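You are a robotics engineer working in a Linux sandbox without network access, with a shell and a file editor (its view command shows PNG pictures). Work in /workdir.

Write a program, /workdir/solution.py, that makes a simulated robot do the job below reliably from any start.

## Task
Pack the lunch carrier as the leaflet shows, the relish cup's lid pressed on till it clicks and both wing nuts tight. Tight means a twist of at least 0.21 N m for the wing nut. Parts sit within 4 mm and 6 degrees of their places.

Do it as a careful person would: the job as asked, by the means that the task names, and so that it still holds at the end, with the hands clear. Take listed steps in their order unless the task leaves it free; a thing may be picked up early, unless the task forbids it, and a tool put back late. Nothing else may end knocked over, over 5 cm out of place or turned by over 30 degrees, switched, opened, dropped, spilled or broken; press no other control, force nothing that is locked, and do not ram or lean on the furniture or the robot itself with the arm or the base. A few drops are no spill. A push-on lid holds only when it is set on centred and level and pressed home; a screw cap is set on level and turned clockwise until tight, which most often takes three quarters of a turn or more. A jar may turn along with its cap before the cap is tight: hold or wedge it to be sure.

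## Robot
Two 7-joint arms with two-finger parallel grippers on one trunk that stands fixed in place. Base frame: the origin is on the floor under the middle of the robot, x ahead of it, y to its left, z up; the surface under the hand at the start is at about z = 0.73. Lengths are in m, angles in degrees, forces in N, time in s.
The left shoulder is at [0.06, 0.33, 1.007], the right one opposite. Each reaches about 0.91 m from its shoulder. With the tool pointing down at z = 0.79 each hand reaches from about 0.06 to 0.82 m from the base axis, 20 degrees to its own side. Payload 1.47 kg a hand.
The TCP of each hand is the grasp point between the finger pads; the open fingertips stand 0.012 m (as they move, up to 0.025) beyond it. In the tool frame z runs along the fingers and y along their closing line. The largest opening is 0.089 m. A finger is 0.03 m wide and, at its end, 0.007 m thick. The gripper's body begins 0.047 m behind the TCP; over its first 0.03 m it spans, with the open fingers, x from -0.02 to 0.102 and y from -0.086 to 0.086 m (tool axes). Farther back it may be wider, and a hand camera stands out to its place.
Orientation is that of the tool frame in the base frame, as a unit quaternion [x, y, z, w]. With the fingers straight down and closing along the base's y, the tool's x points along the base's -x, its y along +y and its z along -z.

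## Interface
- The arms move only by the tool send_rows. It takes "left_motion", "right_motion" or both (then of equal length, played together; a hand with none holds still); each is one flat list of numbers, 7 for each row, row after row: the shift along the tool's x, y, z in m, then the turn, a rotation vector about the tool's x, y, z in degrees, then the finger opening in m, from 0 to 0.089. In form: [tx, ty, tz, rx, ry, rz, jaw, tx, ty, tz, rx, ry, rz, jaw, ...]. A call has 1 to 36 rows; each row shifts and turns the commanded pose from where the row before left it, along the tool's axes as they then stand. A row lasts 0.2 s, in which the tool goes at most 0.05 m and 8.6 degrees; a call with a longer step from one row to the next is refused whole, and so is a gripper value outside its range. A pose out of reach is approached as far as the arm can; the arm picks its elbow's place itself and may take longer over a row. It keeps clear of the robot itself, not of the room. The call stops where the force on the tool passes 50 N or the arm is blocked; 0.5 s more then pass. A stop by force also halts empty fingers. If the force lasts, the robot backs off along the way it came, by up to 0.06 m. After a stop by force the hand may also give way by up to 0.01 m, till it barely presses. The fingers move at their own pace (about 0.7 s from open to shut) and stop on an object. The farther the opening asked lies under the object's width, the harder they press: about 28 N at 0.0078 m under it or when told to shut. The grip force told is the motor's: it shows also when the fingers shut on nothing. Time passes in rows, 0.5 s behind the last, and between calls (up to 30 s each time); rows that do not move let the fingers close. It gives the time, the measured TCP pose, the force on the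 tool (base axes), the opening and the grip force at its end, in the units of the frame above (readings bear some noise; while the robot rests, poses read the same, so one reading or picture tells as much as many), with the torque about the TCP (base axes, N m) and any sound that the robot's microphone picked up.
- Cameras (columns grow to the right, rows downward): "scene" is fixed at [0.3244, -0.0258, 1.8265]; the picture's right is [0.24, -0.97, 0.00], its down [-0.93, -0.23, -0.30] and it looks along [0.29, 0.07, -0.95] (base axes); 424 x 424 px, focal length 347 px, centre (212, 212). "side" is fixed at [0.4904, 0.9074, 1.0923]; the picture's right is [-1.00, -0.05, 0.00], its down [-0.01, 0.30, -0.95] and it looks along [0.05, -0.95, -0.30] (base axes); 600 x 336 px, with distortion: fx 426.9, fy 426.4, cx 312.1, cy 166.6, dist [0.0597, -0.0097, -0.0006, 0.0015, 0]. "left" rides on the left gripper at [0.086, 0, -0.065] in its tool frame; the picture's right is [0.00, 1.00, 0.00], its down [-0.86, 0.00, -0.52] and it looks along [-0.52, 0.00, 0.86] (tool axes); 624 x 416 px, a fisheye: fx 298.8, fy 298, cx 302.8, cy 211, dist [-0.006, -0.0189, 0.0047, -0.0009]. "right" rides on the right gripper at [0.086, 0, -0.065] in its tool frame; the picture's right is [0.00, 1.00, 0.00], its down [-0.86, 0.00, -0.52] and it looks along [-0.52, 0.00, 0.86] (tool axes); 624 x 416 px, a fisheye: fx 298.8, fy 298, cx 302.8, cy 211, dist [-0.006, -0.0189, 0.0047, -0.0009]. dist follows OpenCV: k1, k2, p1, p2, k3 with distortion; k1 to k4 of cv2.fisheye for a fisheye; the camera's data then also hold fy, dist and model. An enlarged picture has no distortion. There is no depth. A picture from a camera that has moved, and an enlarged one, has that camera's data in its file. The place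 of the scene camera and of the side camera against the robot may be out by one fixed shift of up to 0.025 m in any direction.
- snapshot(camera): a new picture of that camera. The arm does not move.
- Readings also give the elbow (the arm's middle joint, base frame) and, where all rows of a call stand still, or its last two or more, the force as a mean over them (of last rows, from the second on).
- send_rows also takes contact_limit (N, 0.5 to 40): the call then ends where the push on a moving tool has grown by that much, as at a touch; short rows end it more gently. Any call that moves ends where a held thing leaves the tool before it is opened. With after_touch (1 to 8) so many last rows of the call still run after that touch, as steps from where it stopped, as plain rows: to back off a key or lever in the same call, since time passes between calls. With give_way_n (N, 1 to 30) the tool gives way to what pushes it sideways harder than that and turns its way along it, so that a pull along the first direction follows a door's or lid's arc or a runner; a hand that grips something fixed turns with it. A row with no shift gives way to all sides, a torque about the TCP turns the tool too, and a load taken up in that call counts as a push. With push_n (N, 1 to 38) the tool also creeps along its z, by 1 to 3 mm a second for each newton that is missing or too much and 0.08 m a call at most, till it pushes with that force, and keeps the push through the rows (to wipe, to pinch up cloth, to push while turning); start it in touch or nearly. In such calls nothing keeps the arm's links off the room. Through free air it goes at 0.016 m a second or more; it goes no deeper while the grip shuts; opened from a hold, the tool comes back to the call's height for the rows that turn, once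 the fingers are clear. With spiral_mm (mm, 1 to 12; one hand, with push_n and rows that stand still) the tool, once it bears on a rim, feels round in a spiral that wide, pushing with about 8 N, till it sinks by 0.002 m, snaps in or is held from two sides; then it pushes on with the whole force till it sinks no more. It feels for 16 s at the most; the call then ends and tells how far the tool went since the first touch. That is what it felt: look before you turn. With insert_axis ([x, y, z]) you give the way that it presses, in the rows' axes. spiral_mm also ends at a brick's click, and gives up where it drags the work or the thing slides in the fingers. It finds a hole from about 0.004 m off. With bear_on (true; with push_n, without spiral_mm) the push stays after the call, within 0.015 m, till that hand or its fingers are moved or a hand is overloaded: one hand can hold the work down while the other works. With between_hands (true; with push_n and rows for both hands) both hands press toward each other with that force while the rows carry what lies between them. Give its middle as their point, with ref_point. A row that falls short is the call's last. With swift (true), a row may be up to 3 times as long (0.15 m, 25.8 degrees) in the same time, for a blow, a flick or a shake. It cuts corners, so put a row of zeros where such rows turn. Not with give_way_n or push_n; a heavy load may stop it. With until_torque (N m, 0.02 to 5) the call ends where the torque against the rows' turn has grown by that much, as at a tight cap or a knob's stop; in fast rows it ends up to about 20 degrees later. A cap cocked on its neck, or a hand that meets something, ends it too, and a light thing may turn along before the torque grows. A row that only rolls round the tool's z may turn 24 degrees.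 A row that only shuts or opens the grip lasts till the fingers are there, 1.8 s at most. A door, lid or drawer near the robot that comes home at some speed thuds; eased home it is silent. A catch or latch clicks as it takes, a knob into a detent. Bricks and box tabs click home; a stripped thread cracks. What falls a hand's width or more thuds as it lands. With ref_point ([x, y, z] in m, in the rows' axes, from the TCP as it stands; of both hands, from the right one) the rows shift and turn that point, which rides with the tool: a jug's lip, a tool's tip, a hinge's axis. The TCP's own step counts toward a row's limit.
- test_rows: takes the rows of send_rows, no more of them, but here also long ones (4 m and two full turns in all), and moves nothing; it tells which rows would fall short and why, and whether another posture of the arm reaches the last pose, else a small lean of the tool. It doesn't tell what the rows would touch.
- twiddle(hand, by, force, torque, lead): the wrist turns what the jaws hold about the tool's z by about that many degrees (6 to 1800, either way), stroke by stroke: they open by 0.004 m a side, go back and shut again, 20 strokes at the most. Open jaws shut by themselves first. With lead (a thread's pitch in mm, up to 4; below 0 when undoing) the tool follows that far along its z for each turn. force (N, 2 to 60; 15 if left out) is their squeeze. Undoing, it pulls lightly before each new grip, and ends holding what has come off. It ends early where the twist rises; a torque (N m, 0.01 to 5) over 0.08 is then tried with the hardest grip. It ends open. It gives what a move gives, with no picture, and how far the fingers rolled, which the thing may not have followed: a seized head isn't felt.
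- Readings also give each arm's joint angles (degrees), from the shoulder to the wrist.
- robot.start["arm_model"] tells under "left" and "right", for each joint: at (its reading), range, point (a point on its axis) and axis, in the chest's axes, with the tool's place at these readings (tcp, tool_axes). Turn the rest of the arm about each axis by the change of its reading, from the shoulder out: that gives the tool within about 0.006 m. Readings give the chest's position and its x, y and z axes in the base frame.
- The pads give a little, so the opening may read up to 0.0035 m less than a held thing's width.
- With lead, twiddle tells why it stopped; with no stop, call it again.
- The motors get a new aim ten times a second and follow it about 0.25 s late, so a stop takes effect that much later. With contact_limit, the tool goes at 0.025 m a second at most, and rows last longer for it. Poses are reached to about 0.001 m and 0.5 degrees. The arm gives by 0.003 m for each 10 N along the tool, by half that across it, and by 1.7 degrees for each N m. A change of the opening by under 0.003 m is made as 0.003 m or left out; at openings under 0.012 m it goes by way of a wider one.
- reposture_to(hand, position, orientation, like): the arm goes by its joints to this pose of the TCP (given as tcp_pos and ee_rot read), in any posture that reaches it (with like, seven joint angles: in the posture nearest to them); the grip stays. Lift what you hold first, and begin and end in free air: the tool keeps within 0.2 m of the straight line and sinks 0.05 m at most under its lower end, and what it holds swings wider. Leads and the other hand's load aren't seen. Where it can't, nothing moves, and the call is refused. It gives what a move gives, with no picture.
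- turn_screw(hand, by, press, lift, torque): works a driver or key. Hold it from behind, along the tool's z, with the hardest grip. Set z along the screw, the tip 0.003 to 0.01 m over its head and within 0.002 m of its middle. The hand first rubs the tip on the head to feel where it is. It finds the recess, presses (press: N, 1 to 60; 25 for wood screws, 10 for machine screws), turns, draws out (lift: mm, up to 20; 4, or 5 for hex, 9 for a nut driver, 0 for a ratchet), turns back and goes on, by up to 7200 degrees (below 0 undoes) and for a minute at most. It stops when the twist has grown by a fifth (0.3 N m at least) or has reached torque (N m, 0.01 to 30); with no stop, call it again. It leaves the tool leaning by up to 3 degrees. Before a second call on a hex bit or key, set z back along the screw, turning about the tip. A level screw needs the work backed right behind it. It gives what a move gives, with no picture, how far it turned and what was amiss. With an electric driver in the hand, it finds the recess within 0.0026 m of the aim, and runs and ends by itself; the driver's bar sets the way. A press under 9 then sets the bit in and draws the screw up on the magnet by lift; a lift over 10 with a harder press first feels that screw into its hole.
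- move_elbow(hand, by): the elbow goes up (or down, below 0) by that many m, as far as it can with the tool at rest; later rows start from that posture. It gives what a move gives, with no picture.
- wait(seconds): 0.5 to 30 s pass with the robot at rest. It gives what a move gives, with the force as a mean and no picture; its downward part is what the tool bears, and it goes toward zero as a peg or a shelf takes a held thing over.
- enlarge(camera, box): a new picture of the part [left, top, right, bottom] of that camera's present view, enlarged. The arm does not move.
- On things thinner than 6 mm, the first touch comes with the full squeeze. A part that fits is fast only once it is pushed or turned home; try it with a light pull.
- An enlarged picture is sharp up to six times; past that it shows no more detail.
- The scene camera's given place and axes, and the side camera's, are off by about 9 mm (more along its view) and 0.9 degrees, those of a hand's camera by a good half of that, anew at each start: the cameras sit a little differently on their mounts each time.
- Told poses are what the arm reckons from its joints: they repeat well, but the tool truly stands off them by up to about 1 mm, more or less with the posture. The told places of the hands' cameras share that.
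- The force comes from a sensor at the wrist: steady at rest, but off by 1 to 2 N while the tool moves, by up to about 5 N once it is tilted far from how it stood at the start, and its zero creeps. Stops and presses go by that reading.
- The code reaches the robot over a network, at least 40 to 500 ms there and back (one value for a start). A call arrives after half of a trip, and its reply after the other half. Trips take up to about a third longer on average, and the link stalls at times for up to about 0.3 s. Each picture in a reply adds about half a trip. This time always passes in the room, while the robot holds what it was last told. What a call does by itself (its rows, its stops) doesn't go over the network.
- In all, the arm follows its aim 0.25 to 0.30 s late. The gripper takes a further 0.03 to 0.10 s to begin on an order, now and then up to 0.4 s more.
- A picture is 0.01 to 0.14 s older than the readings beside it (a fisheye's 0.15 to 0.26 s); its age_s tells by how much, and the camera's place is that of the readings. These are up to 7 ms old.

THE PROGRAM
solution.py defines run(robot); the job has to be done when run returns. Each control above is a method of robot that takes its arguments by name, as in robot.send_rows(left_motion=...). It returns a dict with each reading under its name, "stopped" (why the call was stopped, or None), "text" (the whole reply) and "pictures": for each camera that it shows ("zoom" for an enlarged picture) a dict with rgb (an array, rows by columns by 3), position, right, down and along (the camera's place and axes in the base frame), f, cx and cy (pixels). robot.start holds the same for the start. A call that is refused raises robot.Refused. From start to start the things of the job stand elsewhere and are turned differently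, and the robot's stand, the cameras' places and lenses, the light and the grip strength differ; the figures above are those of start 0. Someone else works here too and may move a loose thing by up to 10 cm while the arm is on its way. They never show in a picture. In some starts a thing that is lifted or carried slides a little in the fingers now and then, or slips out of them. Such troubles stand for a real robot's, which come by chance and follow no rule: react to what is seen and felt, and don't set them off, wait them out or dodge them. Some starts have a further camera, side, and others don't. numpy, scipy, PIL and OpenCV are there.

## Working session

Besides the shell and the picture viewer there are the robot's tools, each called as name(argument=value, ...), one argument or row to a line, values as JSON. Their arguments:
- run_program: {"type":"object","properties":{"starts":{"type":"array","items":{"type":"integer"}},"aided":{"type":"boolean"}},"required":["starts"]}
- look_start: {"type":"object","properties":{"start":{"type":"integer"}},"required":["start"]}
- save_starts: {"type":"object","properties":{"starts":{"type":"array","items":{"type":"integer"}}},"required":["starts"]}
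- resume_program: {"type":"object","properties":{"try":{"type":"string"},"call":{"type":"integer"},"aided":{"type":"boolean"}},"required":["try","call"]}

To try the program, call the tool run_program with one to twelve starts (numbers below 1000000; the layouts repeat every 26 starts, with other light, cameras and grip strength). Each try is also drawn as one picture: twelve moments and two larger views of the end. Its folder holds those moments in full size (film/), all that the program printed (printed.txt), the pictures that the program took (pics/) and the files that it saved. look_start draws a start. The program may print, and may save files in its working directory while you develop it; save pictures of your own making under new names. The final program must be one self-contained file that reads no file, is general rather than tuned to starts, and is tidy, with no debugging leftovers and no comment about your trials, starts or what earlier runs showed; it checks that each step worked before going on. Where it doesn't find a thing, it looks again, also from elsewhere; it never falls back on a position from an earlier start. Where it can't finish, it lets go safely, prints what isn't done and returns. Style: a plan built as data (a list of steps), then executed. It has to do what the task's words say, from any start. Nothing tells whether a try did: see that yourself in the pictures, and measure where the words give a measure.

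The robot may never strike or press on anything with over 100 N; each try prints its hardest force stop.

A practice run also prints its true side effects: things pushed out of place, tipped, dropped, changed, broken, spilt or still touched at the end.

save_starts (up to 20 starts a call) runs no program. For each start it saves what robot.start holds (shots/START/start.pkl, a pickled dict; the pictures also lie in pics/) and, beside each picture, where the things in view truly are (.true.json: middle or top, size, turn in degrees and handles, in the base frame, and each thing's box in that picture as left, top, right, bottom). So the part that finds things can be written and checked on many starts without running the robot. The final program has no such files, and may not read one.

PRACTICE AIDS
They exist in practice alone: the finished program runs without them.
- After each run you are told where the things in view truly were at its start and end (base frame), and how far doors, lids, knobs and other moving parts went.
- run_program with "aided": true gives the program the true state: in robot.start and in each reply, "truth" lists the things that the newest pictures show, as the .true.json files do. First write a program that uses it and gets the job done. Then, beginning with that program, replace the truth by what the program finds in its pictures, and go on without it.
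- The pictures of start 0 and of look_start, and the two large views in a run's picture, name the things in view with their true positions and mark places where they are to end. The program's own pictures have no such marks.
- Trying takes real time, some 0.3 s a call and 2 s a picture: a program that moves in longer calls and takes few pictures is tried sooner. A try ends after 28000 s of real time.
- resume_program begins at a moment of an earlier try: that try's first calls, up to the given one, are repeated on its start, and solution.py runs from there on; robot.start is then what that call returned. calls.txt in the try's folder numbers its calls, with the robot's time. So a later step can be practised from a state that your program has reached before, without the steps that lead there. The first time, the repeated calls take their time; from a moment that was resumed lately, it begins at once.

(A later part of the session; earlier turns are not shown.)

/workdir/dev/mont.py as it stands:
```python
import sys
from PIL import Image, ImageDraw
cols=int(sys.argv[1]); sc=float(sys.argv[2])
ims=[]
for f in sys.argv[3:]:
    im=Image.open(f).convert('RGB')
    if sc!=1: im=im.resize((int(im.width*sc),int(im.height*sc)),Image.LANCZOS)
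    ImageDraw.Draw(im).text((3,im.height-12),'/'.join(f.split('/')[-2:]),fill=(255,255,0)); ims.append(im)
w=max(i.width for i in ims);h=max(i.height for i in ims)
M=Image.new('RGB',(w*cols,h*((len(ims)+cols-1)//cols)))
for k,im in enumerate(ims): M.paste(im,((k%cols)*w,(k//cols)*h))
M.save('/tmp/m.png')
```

```bash
cd /workdir && cat src/40_hand.py src/45_grips.py src/50_job.py
```

```text
# ---------------------------------------------------------------- the arms

DOWN = turn(Y, 180)
UPPER_ARM, FOREARM, WRIST_BACK, WRIST_OFFSET = 0.298, 0.351, 0.247, 0.076
LONGEST, ROLL_RANGE = 0.638, 150
HAND_SKIN = np.vstack([solid.skin(0.05) for solid in BODY_SOLIDS + CAMERA_SOLIDS])


class Trouble(Exception):
    """Something did not go as it should."""


class Hand:
    """One arm with its gripper and camera. Poses are those of the TCP, as that camera's data reckon them."""

    def __init__(self, robot, side):
        self.robot, self.side, self.state = robot, side, robot.start
        model = robot.start["arm_model"][side]
        self.shoulder = np.add(robot.start["chest position"], model["point"][0])
        self.wrist_sense = np.sign(np.dot(model["axis"][6], model["tool_axes"][2]))
        self.outward = np.sign(self.shoulder[1])
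        self.bias, self.mount, self.jaw = np.eye(4), CAMERA_MOUNT, WIDE_OPEN
        self.aim, self.rested = self.told, False
        self.load, self.hold = None, None

    def read(self, name):
        return np.array(self.state[f"{self.side}_{name}"])

    @property
    def told(self):
        return pose(self.read("tcp_pos"), Rotation.from_quat(self.read("ee_rot")).as_matrix())

    @property
    def pose(self):
        return self.bias @ self.told

    # What the arm can reach, reckoned with its elbow up.

    def arm(self, place, along):
        """For a TCP and a tool axis: the distance from shoulder to wrist, the forearm's direction, the elbow."""
        flange = place - WRIST_BACK * along - self.shoulder
        forearm = unit(flange)
        for _ in range(3):
            wrist = flange - WRIST_OFFSET * unit(forearm - along * (forearm @ along))
            length, across = np.linalg.norm(wrist), np.cross(Z, wrist)
            bend = np.degrees(np.arccos(min(1, (length ** 2 + FOREARM ** 2 - UPPER_ARM ** 2) / (2 * length * FOREARM))))
            forearm = rot(across, bend + 12.7) @ unit(wrist)
        return length, forearm, self.shoulder + wrist - FOREARM * rot(across, -12.7) @ forearm

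    def roll(self, T):
        """The angle of the wrist's last joint at a pose."""
        forearm = self.arm(T[:3, 3], T[:3, 2])[1]
        return np.degrees(np.arctan2(-forearm @ T[:3, 1], forearm @ T[:3, 0]))

    def posed(self, place, along, roll):
        forearm = self.arm(place, along)[1]
        x = rot(along, roll) @ unit(forearm - along * (forearm @ along))
        return pose(place, np.c_[x, np.cross(along, x), along])

    def strain(self, T):
        """0 for an easy pose, growing toward the arm's limits, and infinite beyond them."""
        length, forearm, _ = self.arm(T[:3, 3], T[:3, 2])
        bend, roll = np.degrees(np.arccos(forearm @ T[:3, 2])), abs(self.roll(T))
        if not (0.25 < length < LONGEST and 25 < bend < 135 and roll < ROLL_RANGE):
            return np.inf
        return max(0, length - 0.6) / 0.04 + max(0, 45 - bend) / 20 + 0.5 * (roll / ROLL_RANGE) ** 4

    def drawn_in(self, T):
        """The pose, drawn toward the shoulder as far as it takes to reach it."""
        while self.arm(T[:3, 3], T[:3, 2])[0] > LONGEST - 0.004:
            T = shifted(T, 0.003 * unit(flat(self.shoulder - T[:3, 3])))
        return T

    def raised(self, T, ceiling):
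        """A pose over T at which the hand and its load are above the ceiling."""
        points = np.vstack([HAND_SKIN, grid([-0.016, 0.016], [-0.05, 0.05], [0.025])]
                           + ([carry(self.hold, self.load.skin)] if self.load else []))
        return self.drawn_in(shifted(T, max(0, ceiling - carry(T, points)[:, 2].min()) * Z))

    # Moving.

    def send(self, poses, **options):
        """Plays one row for each pose; False if the robot stopped on the way."""
        rows, self.rested = [], False
        for T in poses:
            T = inv(self.bias) @ T
            step, self.aim = untwist(inv(self.aim) @ T), T
            rows.append([*step[:3], *np.degrees(step[3:]), self.jaw])
        for first in range(0, len(rows), 36):
            motion = {f"{self.side}_motion": np.ravel(rows[first:first + 36]).tolist()}
            self.state = self.robot.send_rows(**motion, **options)
            if self.state["stopped"]:
                self.aim = self.told
                return False
        return True

    def way(self, goals, stride):
        """Poses from the present aim through the goals, easing in and out, with the wrist kept off its stop."""
        poses, A = [], self.bias @ self.aim
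        joint = self.wrist_sense * self.read("joint angles")[6]
        roll = joint + wrap(self.roll(A) - joint)
        for B in goals:
            distance, angle = gap(A, B)
            end = self.roll(B) if angle > 20 else roll + wrap(self.roll(B) - roll)
            for count in itertools.count(1 + int(max(distance / stride, angle / 6, abs(end - roll) / 6))):
                shares = np.linspace(0, 1, count + 1)[1:]
                shares -= 0.1 * np.sin(2 * np.pi * shares) * (count > 3)
                leg = [self.posed(A[:3, 3] + s * (B[:3, 3] - A[:3, 3]), unit(A[:3, 2] + s * (B[:3, 2] - A[:3, 2])),
                                  roll + s * (end - roll)) for s in shares]
                if all(np.less(gap(P, Q), (0.048, 8.4)).all() for P, Q in zip([A] + leg, leg)):
                    break
            poses, A, roll = poses + leg, B, end
        return poses

    def go(self, *goals, stride=0.028):
        if not self.send(self.way(goals, stride)):
            raise Trouble(f"the {self.side} arm was stopped: {self.state['stopped']}")
        if gap(self.told, self.aim)[0] > 0.008:
            self.rest()
            if gap(self.told, self.aim)[0] > 0.005:
                self.aim = self.told

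    def feel(self, goal, limit, stride=2 * MM):
        """Goes to a pose unless the hand or its load touches something first; True if it got there."""
        return self.send(self.way([goal], stride), contact_limit=limit)

    def set_jaw(self, opening):
        self.jaw = float(np.clip(opening, 0, WIDE_OPEN))
        self.send([self.bias @ self.aim])

    def lift_elbow(self):
        low = self.arm(self.pose[:3, 3], self.pose[:3, 2])[2][2] - self.read("elbow")[2]
        if low > 0.025:
            self.state, self.rested = self.robot.move_elbow(hand=self.side, by=float(low)), False

    def rest(self):
        for _ in range(6):
            if self.rested:
                break
            before = self.told
            self.state = self.robot.wait(seconds=0.5)
            self.rested = np.less(gap(before, self.told), (0.3 * MM, 0.15)).all()

    # Looking.

    def view(self, picture):
        view = View(picture, self.mount, float(self.read("opening")))
        self.bias = view.tool @ inv(self.told)
        view.screens = [(self.load, view.tool @ self.hold)] if self.load else []
        return view

    def wide(self):
        self.rest()
        return self.view(self.robot.snapshot(camera=self.side)["pictures"][self.side])

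    def zoom(self, box):
        self.rest()
        return self.view(self.robot.enlarge(camera=self.side, box=[int(v) for v in box])["pictures"]["zoom"])

    def look(self, points, margin=0.006):
        """An enlarged picture of the points and what is round them."""
        self.rest()
        lens = View(self.robot.start["pictures"][self.side], self.mount, self.jaw)
        lens.camera = self.pose @ self.mount
        seen = carry(inv(lens.camera), points)
        slopes = np.clip(seen[:, :2] / np.maximum(seen[:, 2:], 0.01), (-1.4, -0.85), (1.4, 0.85))
        half = max(0.17, np.ptp(slopes, axis=0).max() / 2 + margin / max(0.05, seen[:, 2].mean()))
        square = (slopes.min(0) + slopes.max(0)) / 2 + half * grid(SIDES, SIDES)
        corners = np.sort(lens.project(carry(lens.camera, np.c_[square, np.ones(4)])), axis=0)
        return self.zoom([*np.clip(corners[1], 0, lens.size - 40), *np.clip(corners[2], 40, lens.size)])


# ---------------------------------------------------------------- ways to hold the parts

@dataclass
class Grip:
    """The tool's pose in a part's axes; the part's width there; the openings to come with and to hold by."""

    at: np.ndarray
    width: float
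    opening: float
    shut: float
    cost: float


def grip(tip, yaw, width, lean=0, spare=8, squeeze=10, cost=0):
    """A grip with the middle of the fingertips at tip and the closing line along y turned by yaw (mm, degrees).
    A lean above 0 tips the tool about that line so that its camera rises."""
    at = level(np.array(tip) * MM, yaw) @ DOWN @ turn(Y, lean) @ pose((0, 0, -fingertip(width * MM)))
    return Grip(at, width * MM, (width + 2 * spare) * MM, max(0, width - squeeze) * MM, cost + abs(lean) / 20)


def wall_grips():
    return [grip(rot(Z, side + off) @ (54, 0, 29), side + off + flip, 4, lean, spare=9, cost=abs(off) / 30)
            for side in (90, 270) for off in (0, -15, 15, -30, 30) for flip in (-90, 90) for lean in (0, -8, 8)]


# ---------------------------------------------------------------- the job

PAN_FOOT, PAN_PITCH = 3 * MM, 39 * MM
LOOSE_PARTS = [FRAME, BLUE, YELLOW, GREEN, RED, HANDLE, PAN_LID, CUP, CUP_LID]
SURVEY_SPOTS = [(0.62, 0.29), (0.62, 0.08), (0.62, 0.48), (0.52, 0.18), (0.52, 0.40), (0.68, 0.20)]


class Job:
    def __init__(self, robot):
        self.robot = robot
        self.hands = [Hand(robot, "left"), Hand(robot, "right")]
        self.places = {}
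        self.packed = {}
        self.busy = None

    # Moving about.

    @property
    def ceiling(self):
        return TABLE_Z + (0.255 if HANDLE in self.packed else 0.222)

    def travel(self, hand, goal):
        if self.busy not in (None, hand):
            self.park(self.busy)
        self.busy = hand
        hand.go(hand.raised(hand.pose, self.ceiling), hand.raised(goal, self.ceiling))
        hand.lift_elbow()
        hand.go(goal)

    def park(self, hand):
        self.busy = hand
        self.travel(hand, hand.posed(np.array([0.42, 0.48 * hand.outward, 1.03]), -Z, 0))
        self.busy = None

    def obstacles(self, without=()):
        poses = {**self.places, **{part: self.places[FRAME] @ T for part, T in self.packed.items()}}
        return np.vstack([np.zeros((0, 3))] + [carry(T, part.skin) for part, T in poses.items() if part not in without])

    def effort(self, hand, T, opening, obstacles, rise):
        """How awkward it is for the hand to come down to T from that much higher."""
        cost = max(hand.strain(T), hand.strain(shifted(T, rise * Z)))
        if np.isfinite(cost):
            near = obstacles[np.linalg.norm(obstacles[:, :2] - T[:2, 3], axis=1) < 0.2]
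            points = carry(inv(T), np.vstack([near - h * Z for h in (0, 0.015, 0.04, 0.08)] + [[(9, 9, 9)]]))
            room = min(s.distance(points).min() for s in finger_solids(opening) + BODY_SOLIDS + CAMERA_SOLIDS)
            cost += np.inf if room < 2 * MM else max(0, 1 - room / 0.02) ** 2 * 4
            cost += max(0, carry(T, HAND_SKIN)[:, 0].max() - max(0.8, T[0, 3] + 0.04)) / 0.015
        return cost

    def best_goal(self, hand, hold, opening, goals, obstacles, rise):
        """Of the poses where a held part may go, the one that suits the hand best: (effort, pose)."""
        return min([(self.effort(hand, goal @ inv(hold), opening, obstacles, rise), goal) for goal in goals],
                   key=lambda option: option[0])

    def choose(self, part, grips, goals, rise):
        """The hand and the grip that take the part from its place to one of the goals with least effort."""
        obstacles, at = self.obstacles(without=[part]), self.places[part]
        options = [(g.cost + self.effort(hand, at @ g.at, g.opening, obstacles, 0.03), hand, g)
                   for hand in self.hands for g in grips]
        least, choice = np.inf, None
        for cost, hand, g in sorted(options, key=lambda option: option[0]):
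            if cost >= least:
                break
            cost += self.best_goal(hand, inv(g.at), g.opening, goals, obstacles, rise)[0]
            if cost < least:
                least, choice = cost, (hand, g)
        if choice is None:
            raise Trouble(f"there is no free way to take the {part.name}")
        return choice

    # Looking.

    def calibrate(self):
        for hand in self.hands:
            for y in (0.32, 0.2, 0.42, 0.26):
                hand.jaw = 0.05
                self.travel(hand, hand.posed(np.array([0.52, y * hand.outward, 1.0]), -Z, 0))
                hand.mount, quality = find_mount([hand.zoom([180, 190, 430, 416])])
                if quality > 0.8:
                    break
            else:
                raise Trouble(f"the {hand.side} camera does not show its fingers clearly")
            self.survey(hand, SURVEY_SPOTS[0])

    def survey(self, hand, spot_):
        hand.jaw = WIDE_OPEN
        self.travel(hand, pose((spot_[0], 0.03 + spot_[1] * hand.outward, 1.0), rot(Y, -20) @ rot(X, 180)))
        self.take_stock(hand.wide())

    def take_stock(self, view):
        for part in LOOSE_PARTS:
            if part not in self.places and part not in self.packed:
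                score, T = spot(part, view, TABLE_Z if part is FRAME else BOARD_Z)
                if score > (0.45 if part is FRAME else 0.6) and abs(T[1, 3] - view.eye[1]) < 0.36 and all(
                        np.linalg.norm((T - other)[:2, 3]) > 0.04 for other in self.places.values()):
                    self.places[part] = T

    def locate(self, part):
        for spot_ in SURVEY_SPOTS:
            for hand in self.hands:
                if part not in self.places:
                    self.survey(hand, spot_)
        if part not in self.places:
            raise Trouble(f"the {part.name} is nowhere to be seen")
        return self.places[part]

    def sight(self, hand, part, reach):
        """Measures a loose part from close by; reach (mm) is how far off it may be."""
        guess = self.places.pop(part)
        view = hand.look(carry(guess, part.skin), margin=reach * MM)
        score, T = near_fit(part, guess, view, reach)
        if score < 0.55:
            raise Trouble(f"the {part.name} is no longer where it was")
        self.places[part] = T
        return T

    def check_hold(self, hand, view):
        score, T = near_fit(hand.load, view.tool @ hand.hold, view, 3)
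        if score < 0.5:
            raise Trouble(f"the {hand.load.name} is not in the fingers as it was")
        hand.hold = inv(view.tool) @ T

    # Handling.

    def fetch(self, part, grips, goals, rise):
        self.locate(part)
        hand, g = self.choose(part, grips, goals, rise)
        hand.jaw = g.opening
        self.travel(hand, hand.drawn_in(shifted(self.places[part] @ g.at, 0.09 * Z)))
        hand.go(shifted(self.sight(hand, part, 12) @ g.at, 0.03 * Z))
        at = self.sight(hand, part, 3)
        hand.go(shifted(at @ g.at, 0.03 * Z))
        if not hand.feel(at @ g.at, 5, stride=4 * MM):
            raise Trouble(f"the fingers met something on their way round the {part.name}")
        hand.set_jaw(g.shut)
        hand.load, hand.hold = part, inv(hand.pose) @ self.places.pop(part)
        hand.go(shifted(hand.pose, 0.025 * Z), stride=8 * MM)
        self.check_hold(hand, hand.look(carry(hand.pose @ hand.hold, part.skin)))
        return hand, g

    def sight_rod(self, hand, side, reach):
        tip = rod_tip(self.places[FRAME], side)
        view = hand.look(carry(tip, [(0, 0, 0), (0, 0, -0.02)]), margin=(reach + 6) * MM)
        score, T = near_fit(ROD, tip, view, reach)
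        if score < 0.45:
            raise Trouble("a rod is not where it was")
        return side, view.eye, T[:3, 3]

    def find_rods(self, hand, over):
        """Measures the frame by its rod tips, with the hand turned as at the pose over."""
        sightings = []
        for side in sorted(SIDES, key=lambda s: carry(inv(over), rod_tip(self.places[FRAME], s)[:3, 3])[0]):
            tip = rod_tip(self.places[FRAME], side)[:3, 3]
            self.travel(hand, hand.raised(shifted(over, flat(tip - carry(over, (0.062, 0, 0)))), self.ceiling))
            sightings.append(self.sight_rod(hand, side, 7))
        self.places[FRAME], miss = frame_from(self.places[FRAME], sightings)
        if miss > 0.8 * MM:
            raise Trouble("the rods do not stand where they should")
        return sightings
```

```bash
cd /workdir && cat dev/hooks.py dev/x2.py dev/vs.py dev/lib.py dev/truths.py; cat runs/011_start6/printed.txt; ls runs/011_start6 | head -80
```

```text
import pickle, time as _time
np.set_printoptions(suppress=True,precision=1,linewidth=220)
LOG=[]; LAST={'clock':0,'truth':[]}
def P6(T): return f"{T[:3,3]*1000} y{yaw_of(T):.1f} t{tilt_of(T):.1f}"
def V6(T): return untwist(T)*[1e3,1e3,1e3,57.3,57.3,57.3]
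class Spy:
    def __init__(s,r): s.r=r; s.start=r.start; s.Refused=r.Refused; s.n=0
    def __getattr__(s,k):
        f=getattr(s.r,k)
        def g(**a):
            r=f(**a); s.n+=1; LAST['n']=s.n
            if 'clock' in r: LAST['clock']=r['clock']
            if r.get('truth'): LAST['truth']=r['truth']
            snd=[l for l in r.get('text','').split('\n') if any(w in l.lower() for w in('sound','click','thud','heard','crack'))]
            if snd: say('SOUND',[x[:200] for x in snd],[k for k in r if 'sound' in k])
            if r.get('stopped'): say('stop:',r['stopped'][:110])
            return r
        return g
def say(*a): print(f"[{LAST.get('n',0)} {LAST['clock']:.0f}s]",*a)
_view=Hand.view
def _v(self,picture):
    v=_view(self,picture); v.rec=dict(n=LAST.get('n',0),side=self.side,picture=picture,mount=self.mount,opening=v.opening,fits={},truth=LAST['truth'],hold=self.hold); LOG.append(v.rec); return v
Hand.view=_v
_match=match
def match(shape,T,views):
    q=_match(shape,T,views)
    for v in views:
        if hasattr(v,'rec') and q>=v.rec['fits'].get(shape.name,(-1,))[0]-(1 if len(views)>1 else 0): v.rec['fits'][shape.name]=(q,T,v.project(carry(T,seen_outline(shape,T,v)[:,:3])))
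    return q
def dump():
    for r in LOG:
        im=r['picture']['rgb'].copy(); y=14
        for name,(q,T,px) in r['fits'].items():
            if q>.3:
                for u,v in px: cv2.circle(im,(int(round(u)),int(round(v))),1,(0,255,255),-1)
            cv2.putText(im,f"{name} {q:.2f}",(3,y+14),0,.5,(255,255,0)); y+=14
        cv2.putText(im,f"#{r['n']} {r['side']}",(3,14),0,.5,(255,255,0))
        cv2.imwrite(f"v{r['n']:04d}.jpg",im[...,::-1])
        r['picture']=dict(r['picture'],rgb=cv2.imencode('.jpg',r['picture']['rgb'],[cv2.IMWRITE_JPEG_QUALITY,97,cv2.IMWRITE_JPEG_SAMPLING_FACTOR,cv2.IMWRITE_JPEG_SAMPLING_FACTOR_444])[1])
    pickle.dump(LOG,open('views.pkl','wb'))
def st(h,tag=''):
    say(tag,h.side[0],P6(h.pose),'lag',V6(inv(h.aim)@h.told)[:3],'F',h.read('force'),'M',np.array2string(h.read('wrist_torque'),precision=2),'jaw',round(float(h.read('opening'))*1000,1),h.read('grasp_force'))


def run(robot):
    robot=Spy(robot); job=Job(robot)
    try:
        job.calibrate()
        for k,pan in enumerate([BLUE,YELLOW,GREEN,RED]):
            F=job.places[FRAME]; seat=pose((0,0,PAN_FOOT+k*PAN_PITCH))
            goals=[F@seat@turn(Z,a) for a in(0,180)]
            hand,g=job.fetch(pan,wall_grips(),goals,0.2-k*PAN_PITCH); st(hand,'lifted'); say('hold vs plan',V6(g.at@hand.hold),'grip',P6(g.at))
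            _,goal=job.best_goal(hand,hand.hold,g.opening,goals,job.obstacles(),0.19-k*PAN_PITCH)
            rel=inv(F)@goal
            tool=lambda h: shifted(F@rel,(h-seat[2,3])*Z)@inv(hand.hold)
            S=job.find_rods(hand,tool(.205)); F=job.places[FRAME]; say('rods',P6(F),frame_from(F,S)[1]*1000)
            hand.go(hand.drawn_in(tool(.207)),tool(.195))
            job.check_hold(hand,hand.look(carry(hand.pose@hand.hold,pan.skin))); say('hold vs plan',V6(g.at@hand.hold))
            S.append(job.sight_rod(hand,S[-1][0],2)); F,miss=frame_from(F,S); job.places[FRAME]=F; say('rods',P6(F),miss*1000)
            hand.go(tool(.178),stride=.008); hand.rest(); say('off',V6(inv(F@rel)@hand.pose@hand.hold))
            ok=hand.feel(tool(.16),3,stride=1*MM); st(hand,f'in {ok}'); say('off',V6(inv(F@rel)@hand.pose@hand.hold))
            v=hand.look(carry(hand.pose@hand.hold,pan.skin)); job.check_hold(hand,v); say('hold vs plan',V6(g.at@hand.hold))
            if not ok: break
            ok=hand.feel(tool(seat[2,3]-.005),5,stride=4*MM); hand.rest(); st(hand,f'down {ok}'); say('off',V6(inv(F@rel)@hand.pose@hand.hold))
            hand.set_jaw(g.opening); hand.load=None; hand.go(shifted(hand.pose,.04*Z))
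            q,T=near_fit(pan,F@rel,hand.look(carry(F@rel,pan.skin)),3); say('seated',q,V6(inv(F@rel)@T)); job.packed[pan]=inv(F)@T
        job.park(job.busy)
    except Trouble as e: say('TROUBLE',e)
    finally: dump()
import sys,glob,subprocess
run=sys.argv[1]; lo,hi=int(sys.argv[2]),int(sys.argv[3]); cols=sys.argv[4] if len(sys.argv)>4 else '4'; sc=sys.argv[5] if len(sys.argv)>5 else '0.75'
fs=[f for f in sorted(glob.glob(f'/workdir/runs/{run}/v[0-9]*.jpg')) if lo<=int(f[-8:-4])<=hi]
print([f[-8:-4] for f in fs]); subprocess.run(['python','/workdir/dev/mont.py',cols,sc]+fs)
import glob,pickle,sys,time
from PIL import Image, ImageDraw
for f in sorted(glob.glob('/workdir/src/*.py')): exec(compile(open(f).read(),f,'exec'))
np.set_printoptions(suppress=True,linewidth=200,precision=2)
def draw(view,P,col=(0,255,255),im=None):
    if im is None: im=view.rgb.copy()
    for u,v in view.project(P[:,:3]):
        if abs(u)<1e4 and abs(v)<1e4: cv2.circle(im,(int(round(u)),int(round(v))),1,col,-1)
    return im
def sheet(ims,cols,sc=1,labels=None,out='/tmp/m.png'):
    ims=[Image.fromarray(i) for i in ims]
    if sc!=1: ims=[i.resize((int(i.width*sc),int(i.height*sc)),Image.LANCZOS) for i in ims]
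    w=max(i.width for i in ims);h=max(i.height for i in ims)
    M=Image.new('RGB',(w*cols,h*((len(ims)+cols-1)//cols)))
    for k,im in enumerate(ims):
        if labels: ImageDraw.Draw(im).text((3,3),str(labels[k]),fill=(255,255,0))
        M.paste(im,((k%cols)*w,(k//cols)*h))
    M.save(out)
def load(run):
    out={}
    for r in pickle.load(open(f'/workdir/runs/{run}/views.pkl','rb')):
        p=dict(r['picture'],rgb=cv2.imdecode(r['picture']['rgb'],1)); v=View(p,r['mount'],r['opening']); v.rec=r; out[r['n']]=v
    return out
def P6(T): return f"{(T[:3,3]*1000).round(2)} y{yaw_of(T):.2f} t{tilt_of(T):.1f}"
def V6(T): return untwist(T)*[1e3,1e3,1e3,57.3,57.3,57.3]
import json,glob
def truth(n):
    out={}
    for f in sorted(glob.glob(f'/workdir/shots/{n}/pics/*.true.json')):
        d=json.load(open(f)); d=d if isinstance(d,list) else d.get('things',d)
        for t in d: out[(t['name'],tuple(t['centre']))]=t
    return list(out.values())
[32 65s] lifted r [ 643.9 -347.6  817.5] y-89.0 t179.3 lag [-0.4 -0.6 -0.1] F [-0.1  0.1 -2.6] M [ 0.   -0.16  0.02] jaw 5.5 25.6
[32 65s] hold vs plan [ 0.2 -1.  -0.8 -0.6 -0.3 -0. ] grip [ -0.  -54.   53.1] y180.0 t180.0
[41 82s] rods [591.2  12.9 730.1] y97.2 t0.0 0.05156431205584344
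[44 85s] hold vs plan [ 0.2 -1.2 -1.3 -1.  -0.3  0. ]
[45 85s] rods [591.1  13.  730.1] y97.2 t0.0 0.10110907472325736
[48 90s] off [ -0.2  -1.  174.8  -0.2  -0.1   0.2]
[49 94s] in True r [537.4   6.4 943.3] y97.4 t179.4 lag [ 0.2 -0.5  0.3] F [-0.2  0.  -2.3] M [-0.01  0.09  0.01] jaw 5.5 24.9
[49 94s] off [ -0.3  -0.8 156.4  -0.4  -0.1   0.2]
[52 96s] hold vs plan [ 0.2 -1.2 -1.3 -1.  -0.3  0.1]
[54 106s] stop: stopped in row 3 (right hand): the force on the tool changed by as much as was asked; the commanded pose now l
[55 108s] down False r [537.5   7.4 791.2] y97.3 t179.3 lag [0.2 0.2 0. ] F [-0.1  0.  -1.9] M [-0.01  0.11  0.01] jaw 5.5 25.9
[55 108s] off [-1.1 -0.5  4.3 -0.3 -0.1  0.2]
[59 111s] seated 0.7896748389145817 [-1.  -1.   4.1 -0.8 -0.3 -0.3]
[76 140s] lifted l [546.1 470.4 816.1] y136.8 t179.7 lag [1.4 0.4 0.5] F [ 0.6 -0.1 -2.7] M [ 0.12 -0.01  0.01] jaw 5.5 25.3
[76 140s] hold vs plan [-0.3 -1.2 -0.  -0.6 -0.1 -1.1] grip [ -0.  -54.   53.1] y-0.0 t180.0
[85 158s] rods [590.6  13.  730.1] y97.1 t0.0 0.06854584453141327
[88 161s] hold vs plan [-0.3 -1.3 -0.4 -0.9 -0.1 -1.1]
[89 161s] rods [590.5  13.  729.6] y97.1 t0.0 0.12529981262078896
[91 165s] off [ -1.   -1.1 135.1  -0.3   0.1   0.1]
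[92 169s] in True l [536.7   5.4 941.7] y-81.7 t179.4 lag [-0.5  0.8  0.6] F [ 0.6 -0.3 -2.5] M [0.01 0.22 0.  ] jaw 5.5 25.0
[92 169s] off [ -0.8  -1.  117.1  -0.3   0.1   0.1]
[94 170s] hold vs plan [-0.3 -1.3 -0.4 -1.  -0.1 -1.2]
[95 177s] stop: stopped in row 29 (left hand): the force on the tool changed by as much as was asked; the commanded pose now l
[96 179s] down False l [537.2   5.5 827.2] y-81.8 t179.3 lag [ 0.2 -0.1 -0. ] F [ 0.3  0.2 -1.8] M [-0.06  0.18  0.01] jaw 5.5 25.4
[96 179s] off [-0.6 -0.5  2.7 -0.3  0.1 -0. ]
[101 183s] seated 0.8548061893888771 [-0.8 -0.6  2.7  0.3 -0.3  0.1]
[116 204s] lifted l [ 532.4 -133.7  814.9] y-2.4 t179.2 lag [-0.1 -0.4  0.6] F [ 0.6 -0.1 -2.8] M [0.15 0.08 0.  ] jaw 5.5 25.1
[116 204s] hold vs plan [ 0.2 -0.8  0.3 -0.3 -0.2  0. ] grip [ -0.  -54.   53.1] y180.0 t180.0
[120 213s] TROUBLE a rod is not where it was
calls.txt
film
film.png
pics
printed.txt
solution.py
v0004.jpg
v0008.jpg
v0014.jpg
v0018.jpg
v0022.jpg
v0025.jpg
v0032.jpg
v0037.jpg
v0041.jpg
v0044.jpg
v0045.jpg
v0052.jpg
v0059.jpg
v0066.jpg
v0069.jpg
v0076.jpg
v0081.jpg
v0085.jpg
v0088.jpg
v0089.jpg
v0094.jpg
v0101.jpg
v0106.jpg
v0110.jpg
v0116.jpg
v0120.jpg
views.pkl
```

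```bash
cd /workdir && python dev/vs.py 011_start6 76 120 4 0.75
```

```text
['0076', '0081', '0085', '0088', '0089', '0094', '0101', '0106', '0110', '0116', '0120']
```

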